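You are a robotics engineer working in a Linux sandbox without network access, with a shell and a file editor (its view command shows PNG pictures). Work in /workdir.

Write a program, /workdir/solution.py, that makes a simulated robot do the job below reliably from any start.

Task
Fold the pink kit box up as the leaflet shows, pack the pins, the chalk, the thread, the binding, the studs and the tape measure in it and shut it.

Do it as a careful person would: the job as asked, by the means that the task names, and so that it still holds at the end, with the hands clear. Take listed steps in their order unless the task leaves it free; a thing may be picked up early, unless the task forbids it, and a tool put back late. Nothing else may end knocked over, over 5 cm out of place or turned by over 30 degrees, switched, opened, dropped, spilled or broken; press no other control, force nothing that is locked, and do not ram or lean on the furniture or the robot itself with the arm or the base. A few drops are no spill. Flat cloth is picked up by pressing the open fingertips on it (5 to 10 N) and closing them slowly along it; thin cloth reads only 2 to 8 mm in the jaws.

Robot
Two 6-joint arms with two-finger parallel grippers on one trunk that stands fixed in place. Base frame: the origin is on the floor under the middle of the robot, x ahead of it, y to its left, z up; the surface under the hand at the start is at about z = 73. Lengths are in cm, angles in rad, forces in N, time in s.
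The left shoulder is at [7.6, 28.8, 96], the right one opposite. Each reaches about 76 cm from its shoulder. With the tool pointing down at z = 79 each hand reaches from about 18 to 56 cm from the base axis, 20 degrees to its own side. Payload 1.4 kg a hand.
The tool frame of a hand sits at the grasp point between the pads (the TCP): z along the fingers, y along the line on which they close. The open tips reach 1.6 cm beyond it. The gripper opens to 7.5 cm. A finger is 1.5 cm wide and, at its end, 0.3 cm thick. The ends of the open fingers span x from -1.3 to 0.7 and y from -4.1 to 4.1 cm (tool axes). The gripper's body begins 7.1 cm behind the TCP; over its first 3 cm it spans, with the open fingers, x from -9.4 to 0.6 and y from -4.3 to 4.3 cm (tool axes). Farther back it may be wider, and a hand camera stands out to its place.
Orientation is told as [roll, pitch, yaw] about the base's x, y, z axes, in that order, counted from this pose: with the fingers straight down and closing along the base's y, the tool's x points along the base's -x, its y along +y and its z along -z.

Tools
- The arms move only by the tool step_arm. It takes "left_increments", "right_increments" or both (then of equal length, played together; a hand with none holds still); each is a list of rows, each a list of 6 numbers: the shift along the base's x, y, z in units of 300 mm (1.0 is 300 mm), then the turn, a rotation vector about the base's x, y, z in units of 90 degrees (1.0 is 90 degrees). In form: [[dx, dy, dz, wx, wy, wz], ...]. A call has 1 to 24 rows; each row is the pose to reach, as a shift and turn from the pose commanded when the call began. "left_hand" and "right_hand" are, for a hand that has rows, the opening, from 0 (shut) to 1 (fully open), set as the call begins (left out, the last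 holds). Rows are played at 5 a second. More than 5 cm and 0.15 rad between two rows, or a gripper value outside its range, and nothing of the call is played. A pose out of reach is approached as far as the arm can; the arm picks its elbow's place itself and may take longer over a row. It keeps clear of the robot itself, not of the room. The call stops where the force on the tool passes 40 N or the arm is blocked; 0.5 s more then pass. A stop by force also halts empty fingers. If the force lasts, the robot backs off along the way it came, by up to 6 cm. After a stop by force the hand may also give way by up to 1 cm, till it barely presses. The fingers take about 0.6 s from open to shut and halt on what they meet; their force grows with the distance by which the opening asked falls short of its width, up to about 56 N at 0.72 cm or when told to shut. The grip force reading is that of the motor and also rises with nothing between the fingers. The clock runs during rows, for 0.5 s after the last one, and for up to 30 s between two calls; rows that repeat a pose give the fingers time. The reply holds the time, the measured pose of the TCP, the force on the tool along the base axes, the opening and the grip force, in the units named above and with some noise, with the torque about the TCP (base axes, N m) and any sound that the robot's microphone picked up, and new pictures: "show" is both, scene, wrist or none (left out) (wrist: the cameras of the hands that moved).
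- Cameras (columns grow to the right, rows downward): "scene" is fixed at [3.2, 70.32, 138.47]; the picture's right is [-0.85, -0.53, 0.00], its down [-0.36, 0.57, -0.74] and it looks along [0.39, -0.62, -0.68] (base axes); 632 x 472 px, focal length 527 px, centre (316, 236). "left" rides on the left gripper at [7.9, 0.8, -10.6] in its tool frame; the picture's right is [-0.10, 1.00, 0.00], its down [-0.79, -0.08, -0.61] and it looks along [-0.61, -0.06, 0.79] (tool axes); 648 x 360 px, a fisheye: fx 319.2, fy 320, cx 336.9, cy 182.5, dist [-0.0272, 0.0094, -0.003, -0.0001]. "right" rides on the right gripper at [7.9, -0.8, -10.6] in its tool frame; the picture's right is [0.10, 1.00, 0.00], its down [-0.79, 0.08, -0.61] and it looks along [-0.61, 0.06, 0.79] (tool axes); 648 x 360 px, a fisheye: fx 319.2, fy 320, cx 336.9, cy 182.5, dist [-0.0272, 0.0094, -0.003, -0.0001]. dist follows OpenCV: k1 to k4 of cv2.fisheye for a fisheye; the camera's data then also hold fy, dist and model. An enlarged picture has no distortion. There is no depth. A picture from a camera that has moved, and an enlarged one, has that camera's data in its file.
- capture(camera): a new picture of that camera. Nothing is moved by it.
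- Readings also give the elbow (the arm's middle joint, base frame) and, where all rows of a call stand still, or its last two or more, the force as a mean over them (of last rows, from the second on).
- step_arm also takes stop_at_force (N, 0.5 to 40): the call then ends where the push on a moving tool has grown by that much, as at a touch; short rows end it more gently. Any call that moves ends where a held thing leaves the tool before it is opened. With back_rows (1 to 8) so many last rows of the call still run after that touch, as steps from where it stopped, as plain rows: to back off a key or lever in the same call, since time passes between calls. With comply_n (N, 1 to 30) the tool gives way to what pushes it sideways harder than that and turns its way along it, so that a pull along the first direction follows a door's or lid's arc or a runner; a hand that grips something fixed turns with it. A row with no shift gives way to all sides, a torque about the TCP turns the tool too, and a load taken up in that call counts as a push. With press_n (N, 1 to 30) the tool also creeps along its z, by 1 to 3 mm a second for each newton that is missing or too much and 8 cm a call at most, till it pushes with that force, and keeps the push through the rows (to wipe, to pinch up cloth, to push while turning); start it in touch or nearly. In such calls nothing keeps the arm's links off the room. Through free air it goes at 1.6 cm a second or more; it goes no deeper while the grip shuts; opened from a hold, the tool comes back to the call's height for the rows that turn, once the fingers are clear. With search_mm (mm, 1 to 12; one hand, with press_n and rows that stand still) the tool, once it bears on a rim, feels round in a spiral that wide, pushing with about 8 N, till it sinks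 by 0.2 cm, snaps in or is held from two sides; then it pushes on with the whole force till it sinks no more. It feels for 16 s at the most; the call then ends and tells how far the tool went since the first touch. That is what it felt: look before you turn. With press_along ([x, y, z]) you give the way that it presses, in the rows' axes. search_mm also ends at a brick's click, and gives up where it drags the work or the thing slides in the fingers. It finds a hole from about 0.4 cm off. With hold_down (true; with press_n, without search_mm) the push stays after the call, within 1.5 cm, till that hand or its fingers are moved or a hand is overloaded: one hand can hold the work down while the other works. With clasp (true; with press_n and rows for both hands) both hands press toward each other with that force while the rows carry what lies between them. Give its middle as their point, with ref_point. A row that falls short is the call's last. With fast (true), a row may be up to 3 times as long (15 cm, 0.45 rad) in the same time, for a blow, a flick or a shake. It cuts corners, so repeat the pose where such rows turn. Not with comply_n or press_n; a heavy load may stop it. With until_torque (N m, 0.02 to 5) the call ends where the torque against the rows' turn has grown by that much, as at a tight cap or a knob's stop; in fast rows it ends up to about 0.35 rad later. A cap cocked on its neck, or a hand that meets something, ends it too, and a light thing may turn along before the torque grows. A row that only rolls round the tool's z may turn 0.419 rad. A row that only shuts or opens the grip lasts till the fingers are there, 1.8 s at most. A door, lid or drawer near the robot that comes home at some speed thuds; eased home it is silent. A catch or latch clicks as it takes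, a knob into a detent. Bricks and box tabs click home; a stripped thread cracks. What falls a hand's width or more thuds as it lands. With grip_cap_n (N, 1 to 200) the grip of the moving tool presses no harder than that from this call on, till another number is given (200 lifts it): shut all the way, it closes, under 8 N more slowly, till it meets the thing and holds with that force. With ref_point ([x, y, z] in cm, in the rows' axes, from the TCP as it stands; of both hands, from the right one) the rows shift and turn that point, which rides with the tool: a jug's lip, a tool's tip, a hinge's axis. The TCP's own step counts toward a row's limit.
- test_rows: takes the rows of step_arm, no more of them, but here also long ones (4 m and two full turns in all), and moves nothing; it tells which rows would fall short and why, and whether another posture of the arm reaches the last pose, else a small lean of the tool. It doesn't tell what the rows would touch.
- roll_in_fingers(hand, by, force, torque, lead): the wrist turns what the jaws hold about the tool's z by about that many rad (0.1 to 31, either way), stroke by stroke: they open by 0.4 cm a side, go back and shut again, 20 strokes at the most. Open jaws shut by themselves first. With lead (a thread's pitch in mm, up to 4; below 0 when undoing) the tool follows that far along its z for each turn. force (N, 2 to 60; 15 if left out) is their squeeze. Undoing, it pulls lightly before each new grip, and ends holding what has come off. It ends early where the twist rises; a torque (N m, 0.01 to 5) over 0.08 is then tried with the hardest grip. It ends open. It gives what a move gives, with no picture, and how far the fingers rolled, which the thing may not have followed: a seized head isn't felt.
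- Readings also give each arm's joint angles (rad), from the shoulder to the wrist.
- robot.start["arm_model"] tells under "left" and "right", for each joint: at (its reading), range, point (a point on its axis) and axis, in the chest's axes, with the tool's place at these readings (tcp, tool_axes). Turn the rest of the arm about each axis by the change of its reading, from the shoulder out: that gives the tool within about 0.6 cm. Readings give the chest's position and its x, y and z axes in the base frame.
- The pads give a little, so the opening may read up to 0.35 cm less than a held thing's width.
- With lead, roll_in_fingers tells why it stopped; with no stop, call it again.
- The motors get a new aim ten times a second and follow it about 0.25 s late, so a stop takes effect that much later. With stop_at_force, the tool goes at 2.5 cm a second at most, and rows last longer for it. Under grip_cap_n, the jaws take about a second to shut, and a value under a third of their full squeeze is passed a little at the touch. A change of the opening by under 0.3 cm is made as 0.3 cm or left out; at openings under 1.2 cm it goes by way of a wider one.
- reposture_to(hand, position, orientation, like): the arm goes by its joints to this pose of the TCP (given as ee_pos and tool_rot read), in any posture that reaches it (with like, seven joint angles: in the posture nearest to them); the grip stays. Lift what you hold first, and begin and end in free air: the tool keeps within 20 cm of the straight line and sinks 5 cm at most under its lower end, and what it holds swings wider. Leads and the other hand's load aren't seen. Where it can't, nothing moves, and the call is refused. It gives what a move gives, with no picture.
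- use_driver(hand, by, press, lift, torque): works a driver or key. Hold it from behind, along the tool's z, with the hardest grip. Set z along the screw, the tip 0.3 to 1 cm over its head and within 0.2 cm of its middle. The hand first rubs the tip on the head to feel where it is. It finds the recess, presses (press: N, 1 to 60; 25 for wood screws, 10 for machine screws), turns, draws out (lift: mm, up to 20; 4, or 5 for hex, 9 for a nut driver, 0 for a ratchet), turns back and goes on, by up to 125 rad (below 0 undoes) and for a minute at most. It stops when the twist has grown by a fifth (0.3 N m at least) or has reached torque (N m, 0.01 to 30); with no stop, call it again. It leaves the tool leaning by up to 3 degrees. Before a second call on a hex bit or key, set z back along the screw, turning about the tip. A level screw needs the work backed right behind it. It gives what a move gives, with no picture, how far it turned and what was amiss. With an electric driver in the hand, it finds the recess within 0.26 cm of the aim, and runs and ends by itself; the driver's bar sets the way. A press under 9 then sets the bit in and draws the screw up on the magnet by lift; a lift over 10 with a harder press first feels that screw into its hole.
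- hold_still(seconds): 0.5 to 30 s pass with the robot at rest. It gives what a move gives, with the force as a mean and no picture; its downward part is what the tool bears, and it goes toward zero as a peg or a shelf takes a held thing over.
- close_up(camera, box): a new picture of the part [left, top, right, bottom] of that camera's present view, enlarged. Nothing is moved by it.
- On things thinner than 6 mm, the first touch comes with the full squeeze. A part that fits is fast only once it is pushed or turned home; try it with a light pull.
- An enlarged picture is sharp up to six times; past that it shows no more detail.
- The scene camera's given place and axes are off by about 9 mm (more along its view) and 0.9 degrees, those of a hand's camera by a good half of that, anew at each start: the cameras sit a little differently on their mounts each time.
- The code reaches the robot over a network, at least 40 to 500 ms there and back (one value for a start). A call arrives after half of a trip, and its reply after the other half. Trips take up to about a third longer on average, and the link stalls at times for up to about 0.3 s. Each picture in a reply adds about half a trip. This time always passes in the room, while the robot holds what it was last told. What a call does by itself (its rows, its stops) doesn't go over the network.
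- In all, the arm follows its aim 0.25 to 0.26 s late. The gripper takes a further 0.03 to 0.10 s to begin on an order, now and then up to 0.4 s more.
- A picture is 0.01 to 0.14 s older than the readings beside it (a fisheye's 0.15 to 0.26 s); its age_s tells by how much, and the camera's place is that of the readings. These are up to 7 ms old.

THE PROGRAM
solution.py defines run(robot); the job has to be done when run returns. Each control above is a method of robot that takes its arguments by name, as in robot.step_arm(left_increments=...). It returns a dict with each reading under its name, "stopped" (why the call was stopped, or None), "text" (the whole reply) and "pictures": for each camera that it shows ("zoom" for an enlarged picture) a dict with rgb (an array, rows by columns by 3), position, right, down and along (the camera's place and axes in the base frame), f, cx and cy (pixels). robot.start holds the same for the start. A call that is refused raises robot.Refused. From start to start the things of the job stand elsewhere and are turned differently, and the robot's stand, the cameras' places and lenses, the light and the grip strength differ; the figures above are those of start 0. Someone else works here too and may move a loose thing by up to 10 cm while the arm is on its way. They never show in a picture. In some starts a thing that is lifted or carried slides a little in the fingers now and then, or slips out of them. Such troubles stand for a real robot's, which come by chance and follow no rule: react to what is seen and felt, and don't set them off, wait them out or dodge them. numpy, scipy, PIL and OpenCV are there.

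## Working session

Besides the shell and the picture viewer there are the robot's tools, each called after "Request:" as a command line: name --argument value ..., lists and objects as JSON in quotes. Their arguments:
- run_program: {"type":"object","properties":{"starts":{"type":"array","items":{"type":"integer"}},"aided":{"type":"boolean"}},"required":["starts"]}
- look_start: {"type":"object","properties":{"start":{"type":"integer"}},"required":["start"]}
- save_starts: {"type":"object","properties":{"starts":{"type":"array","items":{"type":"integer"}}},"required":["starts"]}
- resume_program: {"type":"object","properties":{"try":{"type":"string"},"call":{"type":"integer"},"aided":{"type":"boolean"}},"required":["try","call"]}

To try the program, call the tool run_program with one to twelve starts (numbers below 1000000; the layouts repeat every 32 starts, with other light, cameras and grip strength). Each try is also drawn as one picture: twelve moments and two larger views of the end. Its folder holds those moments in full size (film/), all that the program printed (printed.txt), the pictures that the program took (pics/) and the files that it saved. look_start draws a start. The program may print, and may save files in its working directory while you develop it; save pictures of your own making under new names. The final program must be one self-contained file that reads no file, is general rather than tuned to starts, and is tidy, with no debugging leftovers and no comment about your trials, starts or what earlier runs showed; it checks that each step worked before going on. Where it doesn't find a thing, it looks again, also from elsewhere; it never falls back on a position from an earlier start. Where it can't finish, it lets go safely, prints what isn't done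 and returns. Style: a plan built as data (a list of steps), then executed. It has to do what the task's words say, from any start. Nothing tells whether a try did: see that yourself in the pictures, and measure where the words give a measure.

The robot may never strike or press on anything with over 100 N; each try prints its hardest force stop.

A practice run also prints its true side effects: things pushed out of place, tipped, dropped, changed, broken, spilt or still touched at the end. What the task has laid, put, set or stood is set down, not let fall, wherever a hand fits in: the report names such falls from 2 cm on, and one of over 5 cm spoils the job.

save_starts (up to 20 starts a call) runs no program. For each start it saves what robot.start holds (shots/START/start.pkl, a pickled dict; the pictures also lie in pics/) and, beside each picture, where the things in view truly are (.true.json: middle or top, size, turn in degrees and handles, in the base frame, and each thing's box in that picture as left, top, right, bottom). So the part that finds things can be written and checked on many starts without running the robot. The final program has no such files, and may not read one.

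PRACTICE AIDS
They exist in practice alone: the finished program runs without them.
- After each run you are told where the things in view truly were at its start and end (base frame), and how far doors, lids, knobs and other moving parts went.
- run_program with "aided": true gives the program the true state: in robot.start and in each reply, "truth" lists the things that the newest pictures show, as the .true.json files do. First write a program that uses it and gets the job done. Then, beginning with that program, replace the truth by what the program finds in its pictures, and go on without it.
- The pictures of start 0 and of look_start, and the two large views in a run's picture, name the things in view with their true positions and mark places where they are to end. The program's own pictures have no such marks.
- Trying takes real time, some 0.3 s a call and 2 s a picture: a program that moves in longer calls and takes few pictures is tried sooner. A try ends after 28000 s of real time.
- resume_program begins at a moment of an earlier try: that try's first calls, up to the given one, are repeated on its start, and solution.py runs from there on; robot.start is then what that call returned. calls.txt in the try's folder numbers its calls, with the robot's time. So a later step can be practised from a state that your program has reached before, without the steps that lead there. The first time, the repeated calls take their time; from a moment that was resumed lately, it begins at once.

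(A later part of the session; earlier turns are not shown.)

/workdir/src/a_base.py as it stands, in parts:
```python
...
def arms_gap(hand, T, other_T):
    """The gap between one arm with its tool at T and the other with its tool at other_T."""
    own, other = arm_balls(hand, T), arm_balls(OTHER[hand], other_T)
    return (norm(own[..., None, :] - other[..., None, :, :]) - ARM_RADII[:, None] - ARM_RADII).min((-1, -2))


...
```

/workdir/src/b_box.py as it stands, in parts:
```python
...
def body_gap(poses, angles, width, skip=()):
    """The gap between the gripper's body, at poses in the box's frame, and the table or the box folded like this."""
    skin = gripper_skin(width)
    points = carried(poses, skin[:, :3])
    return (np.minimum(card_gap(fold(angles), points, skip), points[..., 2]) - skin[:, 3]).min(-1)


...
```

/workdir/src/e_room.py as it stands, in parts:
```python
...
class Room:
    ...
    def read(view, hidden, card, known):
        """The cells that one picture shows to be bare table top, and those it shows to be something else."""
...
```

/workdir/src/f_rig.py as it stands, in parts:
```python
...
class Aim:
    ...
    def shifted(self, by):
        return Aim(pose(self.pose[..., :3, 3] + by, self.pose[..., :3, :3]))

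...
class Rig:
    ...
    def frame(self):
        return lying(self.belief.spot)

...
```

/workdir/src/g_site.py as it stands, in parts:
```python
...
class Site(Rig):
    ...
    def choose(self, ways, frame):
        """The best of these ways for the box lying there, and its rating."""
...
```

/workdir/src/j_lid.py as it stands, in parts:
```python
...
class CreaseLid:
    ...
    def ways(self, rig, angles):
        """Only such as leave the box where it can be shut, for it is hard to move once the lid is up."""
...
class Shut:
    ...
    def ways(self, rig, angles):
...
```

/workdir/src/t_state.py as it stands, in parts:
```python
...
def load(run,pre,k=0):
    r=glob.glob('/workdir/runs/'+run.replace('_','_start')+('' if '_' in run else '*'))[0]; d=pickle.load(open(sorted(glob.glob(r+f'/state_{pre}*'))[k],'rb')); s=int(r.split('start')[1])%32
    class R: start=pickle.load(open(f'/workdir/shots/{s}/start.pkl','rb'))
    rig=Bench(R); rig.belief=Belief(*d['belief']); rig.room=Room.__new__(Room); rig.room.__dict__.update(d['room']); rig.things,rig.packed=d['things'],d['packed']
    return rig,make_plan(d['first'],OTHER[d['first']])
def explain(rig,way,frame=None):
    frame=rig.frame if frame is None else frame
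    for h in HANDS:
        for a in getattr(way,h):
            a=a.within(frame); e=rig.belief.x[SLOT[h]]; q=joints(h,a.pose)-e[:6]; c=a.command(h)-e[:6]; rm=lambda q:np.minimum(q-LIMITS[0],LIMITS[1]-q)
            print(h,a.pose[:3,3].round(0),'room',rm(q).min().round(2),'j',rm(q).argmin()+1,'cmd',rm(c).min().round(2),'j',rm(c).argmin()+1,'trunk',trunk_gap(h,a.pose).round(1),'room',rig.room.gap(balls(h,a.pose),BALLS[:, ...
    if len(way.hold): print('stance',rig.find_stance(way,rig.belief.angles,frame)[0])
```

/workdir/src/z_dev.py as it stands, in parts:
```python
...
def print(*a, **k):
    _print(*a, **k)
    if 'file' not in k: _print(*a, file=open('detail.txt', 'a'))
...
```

```bash
cd /workdir; ./det 077_0 1415 1560 | grep -v "see"; ./det 077_1 1895 2130 | grep -v -E "see|STOP|drawing"; awk '$2>1420 && $2<1436' runs/077_start0/calls.txt | head; awk '$2>1420 && $2<1436' runs/077_start0/free.txt | cut -c1-60; cat /tmp/plan.txt | tail -8 | cut -c1-230
```

```text
1418 == 17 packing the pins ('right', (0, 180, 0)) 2.0
1426 thing pins True [0.04] [-0.2 0.5 0.1] 
While packing the pins: the jaws did not close on the pins
1495 == 17 packing the pins ('right', (0, 180, 0)) 2.0
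1504 thing pins True [0.06] [-0.2 0.3 1.5] 
1506 thing pins True [0.04] [-0.1 0.6 1.2] 
1525 thing pins True [0.21] [-0.4 0.4 1.9] [-6.2 -2.7 450.8]
1527 == 18 packing the chalk ('right', (-12, 180, 0)) 2.0
1531 thing chalk True [0.04] [-0.2 0.4 0.8] 
1552 thing chalk False [0.87, 1.86] [-0.4 -0. 1.3] [5.8 3.7 90. ]
1900 == 17 packing the pins ('right', (0, 180, 0)) 2.0
1908 thing pins True [0.03] [-0.7 0.4 -0.2] 
While packing the pins: the jaws did not close on the pins
2090 == 17 packing the pins ('right', (0, 180, 0)) 2.0
2098 thing pins True [0.04] [-0.8 0.5 0.2] 
2126 thing pins True [0.22] [-0.4 0.3 2.4] [-6.4 -2.7 452.4]
2129 == 18 packing the chalk ('right', (-12, 180, 0)) 2.0
558 1421.3 s step_arm
559 1425.8 s step_arm
560 1426.0 s capture
561 1427.7 s step_arm
562 1429.2 s step_arm
563 1434.1 s step_arm
564 1435.8 s step_arm
l 1421 -0.43 -0.21 0.5 1.04 -1.06 0.78 -1.98 1.44 1.59 -0.01
r 1426 0.2 0.24 1.95 -1.02 1.15 -0.06 0.22 -0.52 -1.02 -0.04
r 1428 0.0 0.2 1.69 -1.02 2.01 -0.92 1.07 -0.16 -1.03 -0.07 
18 [ 42.4  14.7 -88.5]: Pr Fo >(38,27,-112) Pr Fo >(38,27,-178) Ea Ea Pr >(38,31,170) Ra0.3 Ro0.3 Ea >(38,31,176) Ea >(62,27,80) Pr Fo Pr Fo >(36,5,2) Pr Fo Pa Pa Pa Pa Pa Pa >(36,13,8) Cr0.9 Sh0.9 7 legs 55 s
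19 [47.1 24.2 41.9]: >drag(43,24,42) Pr0.9 >(33,30,84) Fo Pr Fo >(33,34,180) Ea >(35,34,180) Ea Pr Ra0.3 Ro0.3 Ea >(35,36,-174) Ea >(55,58,126) Pr Fo Pr Fo >(33,12,6) Pr Fo Pa Pa Pa Pa Pa Pa >(31,12,6) Cr0.1 Sh0.1 8 legs 85 s
20 [ 40.3  11.7 -82.1]: Pr1.0 Fo >(40,24,-118) Pr Fo >(38,30,-178) Ea Ea Pr Ra0.3 Ro0.3 Ea Ea >(62,38,98) Pr Fo Pr Fo >(44,12,20) Pr Fo Pa Pa Pa Pa Pa Pa >(36,12,8) Cr0.5 >(42,6,8) Sh 6 legs 70 s
21 [43.8 19.2 28.2]: >drag(36,11,28) Pr >drag(44,11,28) >(34,29,82) Fo Pr Fo >(36,25,172) Ea Ea Pr >(34,35,-164) Ra0.3 Ro0.3 Ea Ea >(56,1,52) Pr Fo Pr Fo >(36,-1,-2) Pr Fo Pa Pa Pa Pa Pa Pa >(32,11,4) Cr Sh 8 legs 81 s
22 [ 52.4  23.9 -15. ]: >drag(40,34,-15) Pr0.7 >drag(44,38,-15) >(34,28,-105) Fo Pr Fo >(36,34,-177) Ea Ea Pr >(34,32,-165) Ra0.3 Ro0.3 Ea Ea >(62,38,99) Pr Fo Pr Fo >(34,10,9) Pr Fo Pa Pa Pa Pa Pa Pa >(30,12,3) Cr0.1 >(28,10,-3) 
23 [ 36.9  19.6 -67. ]: Pr Fo0.9 >(37,28,-109) Pr Fo >(39,28,-175) Ea Ea Pr >(39,32,173) Ra0.3 >(35,34,-175) Ro0.3 Ea Ea >(61,40,101) Pr Fo Pr Fo >(33,2,5) Pr Fo Pa Pa Pa Pa Pa Pa >(31,12,5) Cr Sh 7 legs 80 s
24 [ 45.9  26.2 -21.6]: >drag(42,30,-22) Pr0.7 >drag(46,30,-22) >(34,28,-100) Fo Pr Fo >(36,28,170) Ea Ea Pr >(38,32,176) Ra0.3 >(40,32,-178) Ro0.3 Ea Ea >(60,44,104) Pr Fo Pr Fo >(34,6,2) Pr Fo Pa Pa Pa Pa Pa Pa >(34,12,8) Cr Sh 
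25 [ 49.   24.7 155.1]: >drag(35,37,155) Pr0.4 !!Fold >(39,27,-115) Pr Fo >(37,25,173) Ea Ea Pr >(39,31,179) Ra0.3 Ro0.3 Ea Ea >(63,35,95) Pr Fo Pr Fo >(33,3,5) Pr Fo Pa Pa Pa Pa Pa Pa >(31,11,5) Cr Sh 7 legs 89 s
```

```bash
cd /workdir; for s in 0 1 3; do ./det 077_$s -s | cut -c1-1500; done; cat > /tmp/t.py <<'E'
exec(open('/workdir/src/t_state.py').read())
rig,plan=load('077_0','08',-1)
r,w=rig.choose(plan[8].ways(rig,rig.belief.angles),rig.frame); print(r,rig.belief.spot); explain(rig,w)
st=w.stance; explain(rig,Way(None,right=[replace(st,force=-14*UP),st.shifted(8*UP)])); print(body_gap(st.pose,rig.belief.angles,0),[arms_gap('right',rig.frame@st.pose,rig.frame@l.pose).round(1) for l in w.left])
E
python3 /tmp/t.py
```

```text
112 0 lifting right side 2.0; 137 0 lifting right side 2.0; 160 1 folding right side 2.0; 211 2 lifting left side 2.0; 235 2 lifting left side 2.0; 258 2 lifting left side 2.0; 281 2 lifting left side 2.0; 304 3 folding left side 2.0; 355 slide ('right side', 0) [34.2 25.6 -102.4] [40.2 23.6 -174.4]; 383 4 turning in right front ear (-1, 155) 2.0; 446 5 turning in left front ear (1, 148) 2.0; 514 6 lifting inner wall 2.0; 544 6 lifting inner wall 2.0; 567 slide ('right side', 0) [40.1 23.8 -173.8] [42.1 29.8 -191.8]; 602 slide ('left side', 0) [42.3 29.8 -192.1] [34.3 33.8 -168.1]; 655 7 raising front wall 1.1; 713 8 locking inner wall 1.1; 784 9 turning in right back ear (-1, 155) 2.0; 851 slide ('left side', -10) [34.4 33.6 -168.3] [52.4 21.6 -258.3]; 888 10 turning in left back ear (1, 148) 1.4; 952 11 lifting right wing 1.3; While lifting right wing: no free way for right arm; While drawing back: arm fell short; While drawing back: arm fell short; While drawing back: arm fell short; 965 11 lifting right wing 1.3; While lifting right wing: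 no free way for right arm; While drawing back: arm fell short; While drawing back: arm fell short; While drawing back: arm fell short; 972 11 lifting right wing 1.3; 1006 11 lifting right wing 1.3; 1029 slide ('left side', -20) [52.3 22.1 -257.8] [56.3 0.1 -305.8]; 1060 12 folding right wing 2.0; 1111 11 lifting right wing 1.6; 1135 12 folding right wing 2.0; 1186 13 lifting left wing 1.7; 1210 13 lifting left wing 1.7; 1234 slide ('righ
107 slide None [34.5 8.5 -21.3] [42.5 30.5 -21.3]; 129 slide None [40.3 25.5 -22.2] [42.3 27.5 -22.2]; 148 0 lifting left side 0.7; 180 0 lifting left side 0.7; While lifting left side: stopped in row 9 (left hand): force on tool passed its limit at 40 N ; 261 slide None [42. 27. -21.3] [46. 29. -21.3]; 288 slide ('left side', 0) [45.7 28.6 -21. ] [31.7 26.6 -105. ]; 324 1 folding left side 2.0; 372 2 lifting right side 2.0; 397 2 lifting right side 2.0; 421 3 folding right side 1.5; 471 slide ('right side', 0) [31. 26.4 -105.3] [37. 24.4 -189.3]; 498 4 turning in left front ear (1, 148) 1.7; 565 5 turning in right front ear (-1, 155) 2.0; 634 6 lifting inner wall 2.0; 663 6 lifting inner wall 2.0; 687 slide ('left side', 0) [36.3 24.7 -187. ] [32.3 34.7 -169. ]; 738 7 raising front wall 1.0; 797 8 locking inner wall 1.0; 900 8 locking inner wall 1.0; 984 slide ('left side', 0) [32.9 34.9 -168.9] [36.9 34.9 -180.9]; 1023 9 turning in left back ear (1, 148) 2.0; While turning in left back ear: arms would meet; 1116 9 turning in left back ear (1, 148) 2.0; 1189 10 turning in right back ear (-1, 155) 2.0; While turning in right back ear: refused: row 7 steps farther than a row can; nothing moved; 1367 slide ('left side', 0) [21.2 38.3 -92.5] [37.2 30.3 -176.5]; 1406 10 turning in right back ear (-1, 155) 2.0; While turning in right back ear: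 stopped in row 14 (right hand): arm was blocked (hand on something outside); 1478 10 turning in right back ear (-1, 155) 2.0; 1536 slide ('
112 0 lifting left side 0.6; 140 0 lifting left side 0.6; 166 slide ('left side', 30) [36.4 22.3 -50.8] [42.4 28.3 -44.8]; 192 slide ('left side', 0) [43.1 27.3 -44.9] [41.1 27.3 -104.9]; 219 1 folding left side 2.0; 266 2 lifting right side 2.0; 290 2 lifting right side 2.0; 314 3 folding right side 1.8; 364 slide ('right side', 0) [41.3 26.2 -102.9] [45.3 28.2 -150.9]; 391 4 turning in left front ear (1, 148) 2.0; 459 slide ('right side', 0) [44.8 28.2 -150.6] [38.8 36.2 -180.6]; 495 5 turning in right front ear (-1, 155) 2.0; 563 6 lifting inner wall 1.5; 592 6 lifting inner wall 1.5; 616 slide ('left side', 0) [38.9 36.2 -180. ] [30.9 36.2 -168. ]; 651 7 raising front wall 0.7; 708 8 locking inner wall 0.7; 780 9 turning in left back ear (1, 148) 1.9; While turning in left back ear: arms would meet; While drawing back: arm fell short; While drawing back: arm fell short; While drawing back: arm fell short; 950 9 turning in left back ear (1, 148) 2.0; 1014 slide ('left side', -10) [31. 35.4 -170.3] [53. 27.4 -290.3]; 1057 10 turning in right back ear (1, 148) 1.0; 1120 11 lifting left wing 1.8; 1154 11 lifting left wing 1.9; 1178 11 lifting left wing 1.9; 1203 11 lifting left wing 2.0; 1227 slide ('left side', -20) [52.8 27.6 -289. ] [60.8 21.6 -289. ]; 1253 12 folding left wing 1.8; 1303 13 lifting right wing 1.1; 1328 13 lifting right wing 1.1; 1352 slide ('left side', -20) [60.6 22.1 -289. ] [50.6 60.1 -223. ]; 1383 14 folding right wing 2.0; 1434 slide ('right side', -2
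0.3243952875002716 [  34.56   33.65 -168.37]
left [26. 50. 88.] room 0.65 j 4 cmd 0.65 j 4 trunk 10.4 room 12.2 lean 0.0
left [26. 50. 82.] room 0.88 j 4 cmd 0.88 j 4 trunk 8.3 room 12.2 lean 0.0
left [28. 41. 82.] room 0.87 j 3 cmd 0.86 j 3 trunk 7.4 room 20.7 lean 1.7
left [28. 40. 77.] room 0.79 j 3 cmd 0.79 j 3 trunk 3.0 room 21.7 lean 0.3
left [29. 40. 76.] room 0.64 j 4 cmd 0.73 j 4 trunk 9.3 room 21.2 lean 6.1
stance 0.3243952875002716
right [31. 28. 75.] room 0.29 j 3 cmd 0.33 j 3 trunk 6.0 room 27.4 lean 8.8
right [31. 28. 83.] room 0.18 j 3 cmd 0.18 j 3 trunk 9.1 room 27.4 lean 0.0
1.4021738809747162 [np.float64(14.3), np.float64(13.9), np.float64(5.9), np.float64(3.5), np.float64(2.8)]
```

```bash
cd /workdir; wc -l src/[a-k]_*.py; cat src/f_rig.py
```

```text
   227 src/a_base.py
   135 src/b_box.py
   124 src/c_eye.py
   256 src/d_belief.py
   150 src/e_room.py
   231 src/f_rig.py
   366 src/g_site.py
   296 src/h_steps.py
    74 src/i_pack.py
   187 src/j_lid.py
   213 src/k_plan.py
  2259 total

# ---------------------------------------------------------------- moving and looking

@dataclass(frozen=True)
class Aim:
    """A pose for a tool, and the force with which it is to press there, at a point given in its own frame."""
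    pose: np.ndarray
    force: np.ndarray = field(default_factory=lambda: 0 * UP)
    point: np.ndarray = field(default_factory=lambda: TIP * UP)

    def within(self, T):
        return Aim(T @ self.pose, T[..., :3, :3] @ self.force, self.point)

    def shifted(self, by):
        return Aim(pose(self.pose[..., :3, 3] + by, self.pose[..., :3, :3]))

    def backed(self, by):
        return self.shifted(-by * self.pose[..., :3, 2])

    def command(self, hand):
        q = joints(hand, self.pose)
        if not self.force.any():
            return q
        return leaned(hand, q, dot(self.pose[..., :3, :3], self.point[..., None, :]) + self.pose[..., :3, 3], self.force)


def read_pose(reply, hand):
    return pose(reply[hand + '_ee_pos'], Rotation.from_euler('xyz', reply[hand + '_tool_rot']).as_matrix() @ FINGERS_DOWN)


def as_rows(start, poses):
    return (twist_to(start, poses) / ([30] * 3 + [np.pi / 2] * 3)).tolist()


class Arm:
    """What one arm was last told, all in terms of its own readings."""

    def __init__(self, hand, reply):
        self.hand = hand
        self.drag, self.trim = np.zeros((2, 6))
        self.restart(reply)

    def restart(self, reply):
        self.command = read_pose(reply, self.hand)
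        self.aim = Aim(self.command)

    def rows(self, aims, pace, rest):
        """The aims on the way through these, and the poses to command for them, ahead of the joints' friction."""
        path = []
        for start, end in zip([self.aim] + aims, aims):
            step = twist_to(start.pose, end.pose)
            far = np.array([step, twist_to(*(chain(self.hand, aim.command(self.hand))[0] for aim in (start, end)))])
            count = int(np.ceil(max(norm(far[:, :3]).max() / pace, norm(far[:, 3:]).max() / 0.115, 1)))
            path += [Aim(twisted(start.pose, t * step), start.force + t * (end.force - start.force),
                         end.point if end.force.any() else start.point) for t in np.arange(1, count + 1) / count]
        path += path[-1:] * rest
        commands = []
        for aim, change in zip(path, np.diff([joints(self.hand, aim.pose) for aim in [self.aim] + path], axis=0)):
            self.drag = np.clip(self.drag + change / 0.003, -1, 1)
            q = aim.command(self.hand) + FRICTION * self.drag + self.trim
            commands.append(off_the_trunk(self.hand, chain(self.hand, np.clip(q, LIMITS[0] + 0.005, LIMITS[1] - 0.005))[0]))
        return path, np.array(commands)


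class Rig:
    """The robot together with what is believed about it and the box."""

    def __init__(self, robot):
        self.robot, self.reply = robot, robot.start
        self.arms = {hand: Arm(hand, robot.start) for hand in HANDS}
        self.belief = Belief()
        self.room = None
        self.clicks = 0

    @property
    def frame(self):
        return lying(self.belief.spot)

    def tool(self, hand):
        return self.belief.true_tool(hand, read_pose(self.reply, hand))

    def local(self, hand):
        """A tool's pose in the box's frame."""
        return np.linalg.inv(self.frame) @ self.tool(hand)

    def width(self, hand):
        return self.reply[hand + '_grip_width']

    def call(self, name, **arguments):
        try:
            reply = getattr(self.robot, name)(**arguments)
        except self.robot.Refused as refusal:
            raise Trouble(f'refused: {refusal}')
        if 'left_ee_pos' in reply:
            for hand in HANDS:
                travel = joints(hand, read_pose(reply, hand)) - joints(hand, read_pose(self.reply, hand))
                self.belief.arm_moved(hand, abs(travel).sum())
            self.reply = reply
        self.clicks += len(re.findall('click', reply['text']))
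        return reply

    def wait(self, seconds):
        self.call('hold_still', seconds=seconds)

    def move(self, hand, aims, pace=3.6, width=None, cap=None, rest=1, free=False):
        """Take a tool through aims in the base frame, at so many cm a row. A free move ends without touching."""
        arm = self.arms[hand]
        aims = [replace(aim, pose=self.belief.read_tool(hand, aim.pose)) for aim in aims] or [arm.aim]
        options = {} if width is None else {hand + '_hand': float(np.clip(width / JAWS, 0, 1))}
        options.update({} if cap is None else {'grip_cap_n': cap})
        for _ in range(3):
            aims = self.play(arm, *arm.rows(aims, pace, rest), options)
            if not aims:
                break
        if free:
            arm.trim += 0.5 * np.clip(joints(hand, arm.aim.pose) - joints(hand, read_pose(self.reply, hand)), -0.03, 0.03)

    def play(self, arm, path, commands, options):
        """Send the rows. Card that shifts in the jaws may stop a call; then return the aims that are left."""
        for first in range(0, len(path), 24):
            reply = self.call('step_arm', **{arm.hand + '_increments': as_rows(arm.command, commands[first:first + 24])}, **options)
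            if not reply['stopped'] and 'short' not in reply['text']:
                arm.aim, arm.command = path[first:first + 24][-1], commands[first:first + 24][-1]
                continue
            other = self.arms[OTHER[arm.hand]]
            holding = other.aim
            arm.restart(reply)
            if not reply['stopped']:
                raise Trouble('the arm fell short')
            other.restart(reply)
            if holding.force.any():
                self.play(other, *other.rows([holding], 1.5, 1), {})
            if 'held thing' not in reply['stopped']:
                raise Halted(reply['stopped'])
            return path[first + int(re.search(r'row (\d+)', reply['stopped']).group(1)) - 1:]
        return []

    def follow(self, hand, aims, **options):
        """As move, with aims in the box's frame."""
        self.move(hand, [aim.within(self.frame) for aim in aims], **options)

    def grip(self, hand, width, cap=None, rest=2):
        self.move(hand, [], width=width, cap=cap, rest=rest)

    def clearances(self, hand, T):
        """For poses of a tool: its gaps to the trunk, the other arm, the table, the box and the surroundings."""
        at = arm_balls(hand, T)
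        gaps = [trunk_gap(hand, T) - 0.5, arms_gap(hand, T, self.tool(OTHER[hand])) - 4, (at[..., 2] - ARM_RADII).min(-1) - TABLE]
        if self.room:
            gaps += [(card_gap(self.belief.frames(), at) - ARM_RADII).min(-1), self.room.gap(balls(hand, T), BALLS[:, 3])]
        return np.array(gaps)

    def fly(self, hand, goal, width=None, floor=0):
        """Take a tool to a pose through free air, by way of higher postures where the direct one is too tight."""
        start, end = joints(hand, self.tool(hand)), joints(hand, goal)

        def raised(q, reach, height):
            ahead = np.array([np.cos(q[0]), -SIGN[hand] * np.sin(q[0]), 0])
            place = SHOULDER[hand] * (1, 1, 0) + reach * ahead + height * UP
            return np.r_[joints(hand, pose(place, axes_of(-UP, -ahead)))[:5], q[5]]

        def lifted(height, back=0):
            return [joints(hand, Aim(T).backed(back).shifted(height * UP).pose) for T in (self.tool(hand), goal)]

        highs = (30, 86), (30, 93), (24, 93), (24, 102), (30, 106)
        detours = [[], lifted(4), lifted(9), lifted(2, 8)] + [[raised((start + end) / 2, *high)] for high in highs]
        detours += [[first, raised(first, *high), raised(last, *high), last] for first, last in (lifted(3), lifted(2, 8)) for high in highs]
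        best = None
        for detour in detours:
            stops = [start, *detour, end]
            q = np.concatenate([np.linspace(a, b, int(abs(b - a).max() / 0.07) + 2)[1:] for a, b in zip(stops, stops[1:])])
            path = chain(hand, np.r_[[start], q])[0]
            gaps = self.clearances(hand, path)
            gaps[2] -= floor
            ends = gaps[:, [0, -1], None] - 0.3
            away = norm(path[:, :3, 3] - path[[0, -1], None, :3, 3])
            wanted = np.maximum(np.minimum(ends.min(1), 2), np.minimum((ends + 0.3 * away).min(1), 0.5))
            spare = min((gaps - wanted).min(), 30 * joint_room(q[:-1]).min(initial=1))
            if best is None or spare > best[0]:
                best = spare, path[1:]
            if spare >= 0:
                break
        if best[0] < -1.5:
            raise Trouble(f'no free way for the {hand} arm')
        self.move(hand, [Aim(T) for T in best[1]], width=width, rest=2, free=True)

    def park(self, hand):
        rest = chain(hand, np.array([0.0, -0.2, 1.75, 0.85, np.pi / 2, 0]))[0]
        if norm(twist_to(self.tool(hand), rest)[:3]) > 5:
            self.fly(hand, rest)

    def picture(self, camera):
        view = View.of(camera, self.call('capture', camera=camera)['pictures'][camera])
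        tool = None if camera == 'scene' else read_pose(self.reply, camera)
        true = self.belief.true_view(view, tool)
        hidden = np.any([true.fingers(self.tool(hand), self.width(hand)) if hand == camera
                         else true.cover(arm_balls(hand, self.tool(hand)), ARM_RADII) for hand in HANDS], 0)
        return Shot(view, tool, hidden, np.where(hidden, np.nan, pinkness(view.rgb)))

    @staticmethod
    def search(priors, shots):
        """The best fit of the box to these pictures, wherever it lies, if it is folded as in one of the priors."""
        guesses = []
        for prior, shot in product(priors, shots):
            near = prior.spot[:2] if prior.spot.any() else np.array([40.0, 0])
            for spot in likely_spots(prior.true_view(shot.view, shot.tool), shot.pink, prior.angles, near):
                guesses.append(prior.copy())
                guesses[-1].expect_spot(spot)
        return Fit.best(sorted(guesses, key=lambda guess: sum(shot.overlap(guess) for shot in shots) @ (-1, 1))[:8], shots)

    def see(self, shots, doubts=()):
        """Measure the box, also trying out other angles (doubts) for some creases. Return how far it had shifted."""
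        before = self.belief.copy()
        before.loosen(0.15, 0.4, 1.5)
        guesses = [before] + [before.supposing(doubt) for doubt in doubts]
        fit = Fit.best(guesses, shots).mended(shots)
        if not fit.holds(0.65, 0.85):
            shots = [self.picture('scene')] + [shot for shot in shots if shot.view.camera != 'scene']
            for guess in guesses:
                guess.loosen(0.5, 1.5, 3)
            fit = Fit.best(guesses, shots).mended(shots)
        if not fit.holds(0.65, 0.85):
            found = self.search(guesses, shots).mended(shots)
            fit = found if found.holds(0.6, 0.88, 100) and found.score > fit.score else fit
        if not fit.holds(0.5, 0.82):
            raise Trouble('the box is not to be made out')
        self.belief = fit.belief
        return norm(self.belief.spot[:2] - before.spot[:2]) + 0.25 * abs(wrap(self.belief.spot[2] - before.spot[2]))

    def look(self, *cameras, doubts=()):
        return self.see([self.picture(camera) for camera in cameras], doubts)
```

```bash
cd /workdir; cat src/k_plan.py; cat src/dev.sh; cat src/build.sh; cat src/sub.py
```

```text
# ---------------------------------------------------------------- the job

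class Bench(Site):
    """The site, with what is known of the things to pack."""

    def __init__(self, robot):
        super().__init__(robot)
        self.things, self.packed, self.sights = {}, {}, []

    def foot_at(self, place):
        """The height above the table of what lies under a place."""
        if card_gap(self.belief.frames(), np.array([*place[:2], TABLE + CARD / 2])) < 0.1:
            return CARD
        return BOARD if self.room is None or lookup(self.room.to_board, place[None])[0] < 0 else 0

    def spot_thing(self, name, views, miss, within=14):
        """Note where these views show a thing, if any does; its yaw stays as near as it can to what it was."""
        fits = [fit for view in views for fit in find_thing(view, THINGS[name], self.foot_at)
                if fit[0] < miss and (name not in self.things or norm(fit[1][:2] - self.things[name][0][:2]) < within)]
        if not fits:
            return False
        _, spot, foot = min(fits, key=lambda fit: fit[0])
        yaw = self.things[name][0][2] if name in self.things else 0
        self.things[name] = np.array([*spot[:2], yaw if THINGS[name].round else yaw + wrap(2 * (spot[2] - yaw)) / 2]), foot
        x, y, _ = carried(np.linalg.inv(self.frame), [(*spot[:2], TABLE)])[0]
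        self.packed.pop(name, None)
        if abs(x) < 9.2 and abs(y) < 6.6:
            self.packed[name] = np.array([x, y, spot[2] - self.belief.spot[2]])
        return True

    def view(self, camera):
        shot = self.picture(camera)
        return self.belief.true_view(shot.view, shot.tool)

    def locate(self, name, hand, miss=0.3):
        """Measure with a hand's camera where a thing lies, and return how far that is from where it was thought to be."""
        old = self.things[name][0]
        if not self.spot_thing(name, [self.view(hand)], miss):
            self.hunt(name)
            raise Trouble(f'the {name} could not be seen at first')
        return norm((self.things[name][0] - old) * (1, 1, 0.08))

    def hunt(self, name):
        """Look for a thing from above where it last was, then all over the table."""
        targets = [self.things[name][0][:2]] if name in self.things else []
        for target in targets + [(x, y) for y in (-20, 0, 20, -35, 35) for x in (52, 32)]:
            hand = 'right' if target[1] < 5 else 'left'
            self.park(OTHER[hand])
            for T in self.viewpoints(hand, np.array(target), 1, (15,)):
                self.fly(hand, T, JAWS, floor=5)
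                if self.spot_thing(name, [self.view(hand), self.view('scene')], 0.3, np.inf):
                    return
        raise Trouble(f'the {name} cannot be found')

    def carry(self, hand, name, lifted, above, put):
        """Carry the gripped thing up, over to an aim above the box and down, and let go of it there."""
        width = self.width(hand)
        self.move(hand, lifted, pace=2)
        if self.width(hand) > width - 1:
            self.fly(hand, above.within(self.frame).pose, floor=3)
        if self.width(hand) > width - 1:
            self.look(hand)
            self.follow(hand, [put.shifted(2.2 * UP)], pace=1.5, free=True)
            self.follow(hand, [put], pace=0.6)
        if self.width(hand) < width - 1:
            self.hunt(name)
            raise Trouble(f'the {name} slipped out')
        self.grip(hand, width + 1)
        self.follow(hand, [above], pace=2, rest=2)
        self.things[name] = np.array([*carried(self.frame, [(*THINGS[name].slot, 0)])[0, :2], self.belief.spot[2] + 90]), CARD
        self.packed[name] = np.array([*THINGS[name].slot, 90])

    def viewpoints(self, hand, target, count, heights):
        """Poses, as unlike each other as may be, from which a hand's camera looks at a place on the table."""
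        height, lean, azimuth, roll = np.array(list(product(heights, (0, 18, 36), range(0, 360, 45), range(0, 360, 30)))).T
        ahead = np.c_[polar(azimuth), 0 * azimuth]
        axes = axes_of(ahead * polar(lean)[:, 1:] - UP * polar(lean)[:, :1], -ahead) @ rot(UP, roll[:, None])
        eye, sight = axes @ (7.9, 0, -10.6), axes @ (-0.61, 0, 0.79)
        places = (*target, TABLE) - eye + sight * ((height + eye[:, 2]) / np.minimum(sight[:, 2], -0.1))[:, None]
        poses = pose(places, axes)[sight[:, 2] < -0.5]
        poses = poses[(joint_room(joints(hand, poses)) > 0.15) & (self.clearances(hand, poses).min(0) > 2.5)]
        chosen, q = [], joints(hand, poses)
        novelty = -poses[:, 2, :3] @ (-0.61, 0, 0.79)
        for _ in range(min(count, len(poses))):
            chosen.append(novelty.argmax())
            novelty = norm(q[:, None] - q[chosen]).min(1)
        return poses[sorted(chosen, key=lambda k: q[k, 5])]

    def chart(self, *cameras):
        """Look at the box, and add the pictures to the map of the table and the things on it."""
        shots = [self.picture(camera) for camera in cameras]
        if not self.belief.spot.any():
            self.belief.expect_spot(self.search([self.belief], shots).belief.spot)
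        self.see(shots)
        self.sights += [(self.belief.true_view(shot.view, shot.tool), shot.hidden) for shot in shots]
        for name in THINGS:
            self.spot_thing(name, [view for view, _ in self.sights[-len(shots):]], 0.2 if name in self.things else 0.5)
        self.room = Room(self.sights, self.belief.frames(), np.array([spot[:2] for spot, _ in self.things.values()]))

    def survey(self):
        """Find everything, and learn the errors of the arms and cameras by viewing the flat blank from several sides."""
        for hand in HANDS:
            shot = self.picture(hand)
            self.belief.see_fingers(shot.view, shot.tool)
        self.chart('scene', *HANDS)
        for hand in HANDS:
            self.park(hand)
        self.chart('scene')
        for hand, y, count in (('right', 7, 4), ('left', -6, 3), ('left', 14, 3)):
            self.park(OTHER[hand])
            target = min(carried(self.frame, [(x, y + dy, 0) for x in (-6, 6) for dy in (-8, 8)])[:, :2],
                         key=lambda place: norm(place - SHOULDER[hand][:2]))
            for T in self.viewpoints(hand, target, count, (9, 13)):
                self.fly(hand, T, floor=4)
                self.chart(hand)
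        for name in THINGS:
            if name not in self.things:
                self.hunt(name)

    def find_again(self):
        """Look at the box from high up with each hand in turn, and find it wherever it is and however its lid stands."""
        shots = []
        for hand in HANDS:
            self.park(OTHER[hand])
            for T in self.viewpoints(hand, self.belief.spot[:2], 2, (24, 28)):
                self.fly(hand, T, floor=15)
                shots.append(self.picture(hand))
        self.see(shots, [lid_angles(total) for total in (0, 25, 50, 75, 100)] if self.packed else [])

    def retreat(self):
        """Let go of the card and take both hands up and away."""
        for hand in HANDS:
            here = Aim(self.tool(hand))
            self.arms[hand].restart(self.reply)
            self.move(hand, [here], width=max(3, self.width(hand) + 1), rest=2)
            if self.clearances(hand, here.pose).min() < 2:
                self.move(hand, [here.backed(4), here.backed(4).shifted(4 * UP)], pace=1.5)
        for hand in HANDS:
            self.park(hand)


def make_plan(first, second):
    """The leaflet's steps, then the packing, then the lid; first and second name the two sides."""
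    on_lid = tuple(product((0, 6, -6), (13, 20, 4)))
    at_the_ends = (0, -3), (0, 26), (7, 30), (-7, 30), (7, 22), (-7, 22), (5, -3), (-5, -3)
    plan = []
    for side in (first, second):
        plan += [Prise(f'{side} side', 1.2), Fold(f'{side} side', 146, 76)]
    plan += [Ear(f'{side} front ear', on_lid, 16) for side in (first, second)]
    plan += [Prise('inner wall', 0.4, 37), RaiseFront(), RollOver()]
    plan += [Ear(f'{side} back ear', at_the_ends, 10) for side in (first, second)]
    for side in (first, second):
        plan += [Prise(f'{side} wing', 1.0), Fold(f'{side} wing', 156, 87)]
    plan += [Prise('lid flap', 1.0), Fold('lid flap', 102, 52)]
    plan += [Pack(name) for name in THINGS]
    return plan + [CreaseLid(), Shut()]


def best_plan(rig):
    """The plan that begins with the side that is easier to get at as the blank lies."""
    def start_ease(plan):
        prise, fold_up = plan[:2]
        angles = rig.belief.angles
        return sum(weight * rig.rate_best(ways, rig.frame[None])[0] for weight, ways in (
            (2, prise.ways(rig, angles)), (1, fold_up.ways(rig, {**angles, **prise.outcome}))))

    return max(make_plan('left', 'right'), make_plan('right', 'left'), key=start_ease)


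def execute(rig, plan, at=0):
    """Do each step until it is seen to be done, going back to the one before if that has come undone."""
    tries = dict.fromkeys(plan, 0)
    while at < len(plan):
        step = plan[at]
        if step.done(rig):
            at += 1
        elif at and not plan[at - 1].done(rig):
            at -= 1
        elif tries[step] == step.tries:
            return plan[at:]
        else:
            tries[step] += 1
            try:
                step.perform(rig, rig.prepare([later for later in plan[at:] if not later.done(rig)]))
            except Trouble as trouble:
                print(f'While {step}: {trouble}')
                recover(rig)
    return []


def recover(rig):
    for _ in range(3):
        try:
            rig.retreat()
            rig.belief.loosen(0.7, 2, 4)
            rig.find_again()
            return
        except Trouble as trouble:
            print(f'While drawing back: {trouble}')


def run(robot):
    rig = Bench(robot)
    try:
        rig.survey()
        left = execute(rig, best_plan(rig))
    except Trouble as trouble:
        left = [f'everything ({trouble})']
    with suppress(Trouble):
        rig.retreat()
    print('Not done: ' + ', '.join(map(str, left)) if left else 'The box is folded, packed and shut.')
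#!/bin/bash
# dev.sh "python lines" [RUN STATEPREFIX] : build with the overlay; with RUN, resume from a saved state (prints the call number)
cd /workdir/src; echo "$1" > /tmp/cfg.py
if [ -n "$2" ]; then python3 - "$2" "$3" >> /tmp/cfg.py <<'PY'
import sys,glob,pickle,base64,zlib,re,numpy as np
d=glob.glob('/workdir/runs/'+sys.argv[1].replace('_','_start')+('' if '_' in sys.argv[1] else '*'))[0]; f=sorted(glob.glob(d+'/state_'+sys.argv[2]+'*'))[0]; s=pickle.load(open(f,'rb'))
s['room']={k:v.astype('f4') for k,v in s['room'].items()}
L=[l.split() for l in open(d+'/calls.txt') if 'hold_still' in l]; l=min(L,key=lambda l:abs(float(l[1])-s['time']))
print(d.split('/')[-1],f.split('/')[-1],'call',l,file=sys.stderr)
print("DEV['resume']=pickle.loads(zlib.decompress(base64.b64decode(%r)))"%base64.b64encode(zlib.compress(pickle.dumps(s))))
PY
fi
./build.sh z_dev.py /tmp/cfg.py
#!/bin/bash
# build.sh [overlay.py ...] : concatenate the sources (and development overlays) into solution.py
cd /workdir/src; cat [a-k]_*.py "$@" > ../solution.py; python3 -m py_compile ../solution.py && wc -l ../solution.py; rm -rf ../__pycache__
def sub(f,a,b,n=1):
    f='/workdir/src/'+f; s=open(f).read(); assert s.count(a)>=1,(f,a[:80]); assert n==0 or s.count(a)==n,(f,s.count(a),a[:80]); open(f,'w').write(s.replace(a,b))
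```

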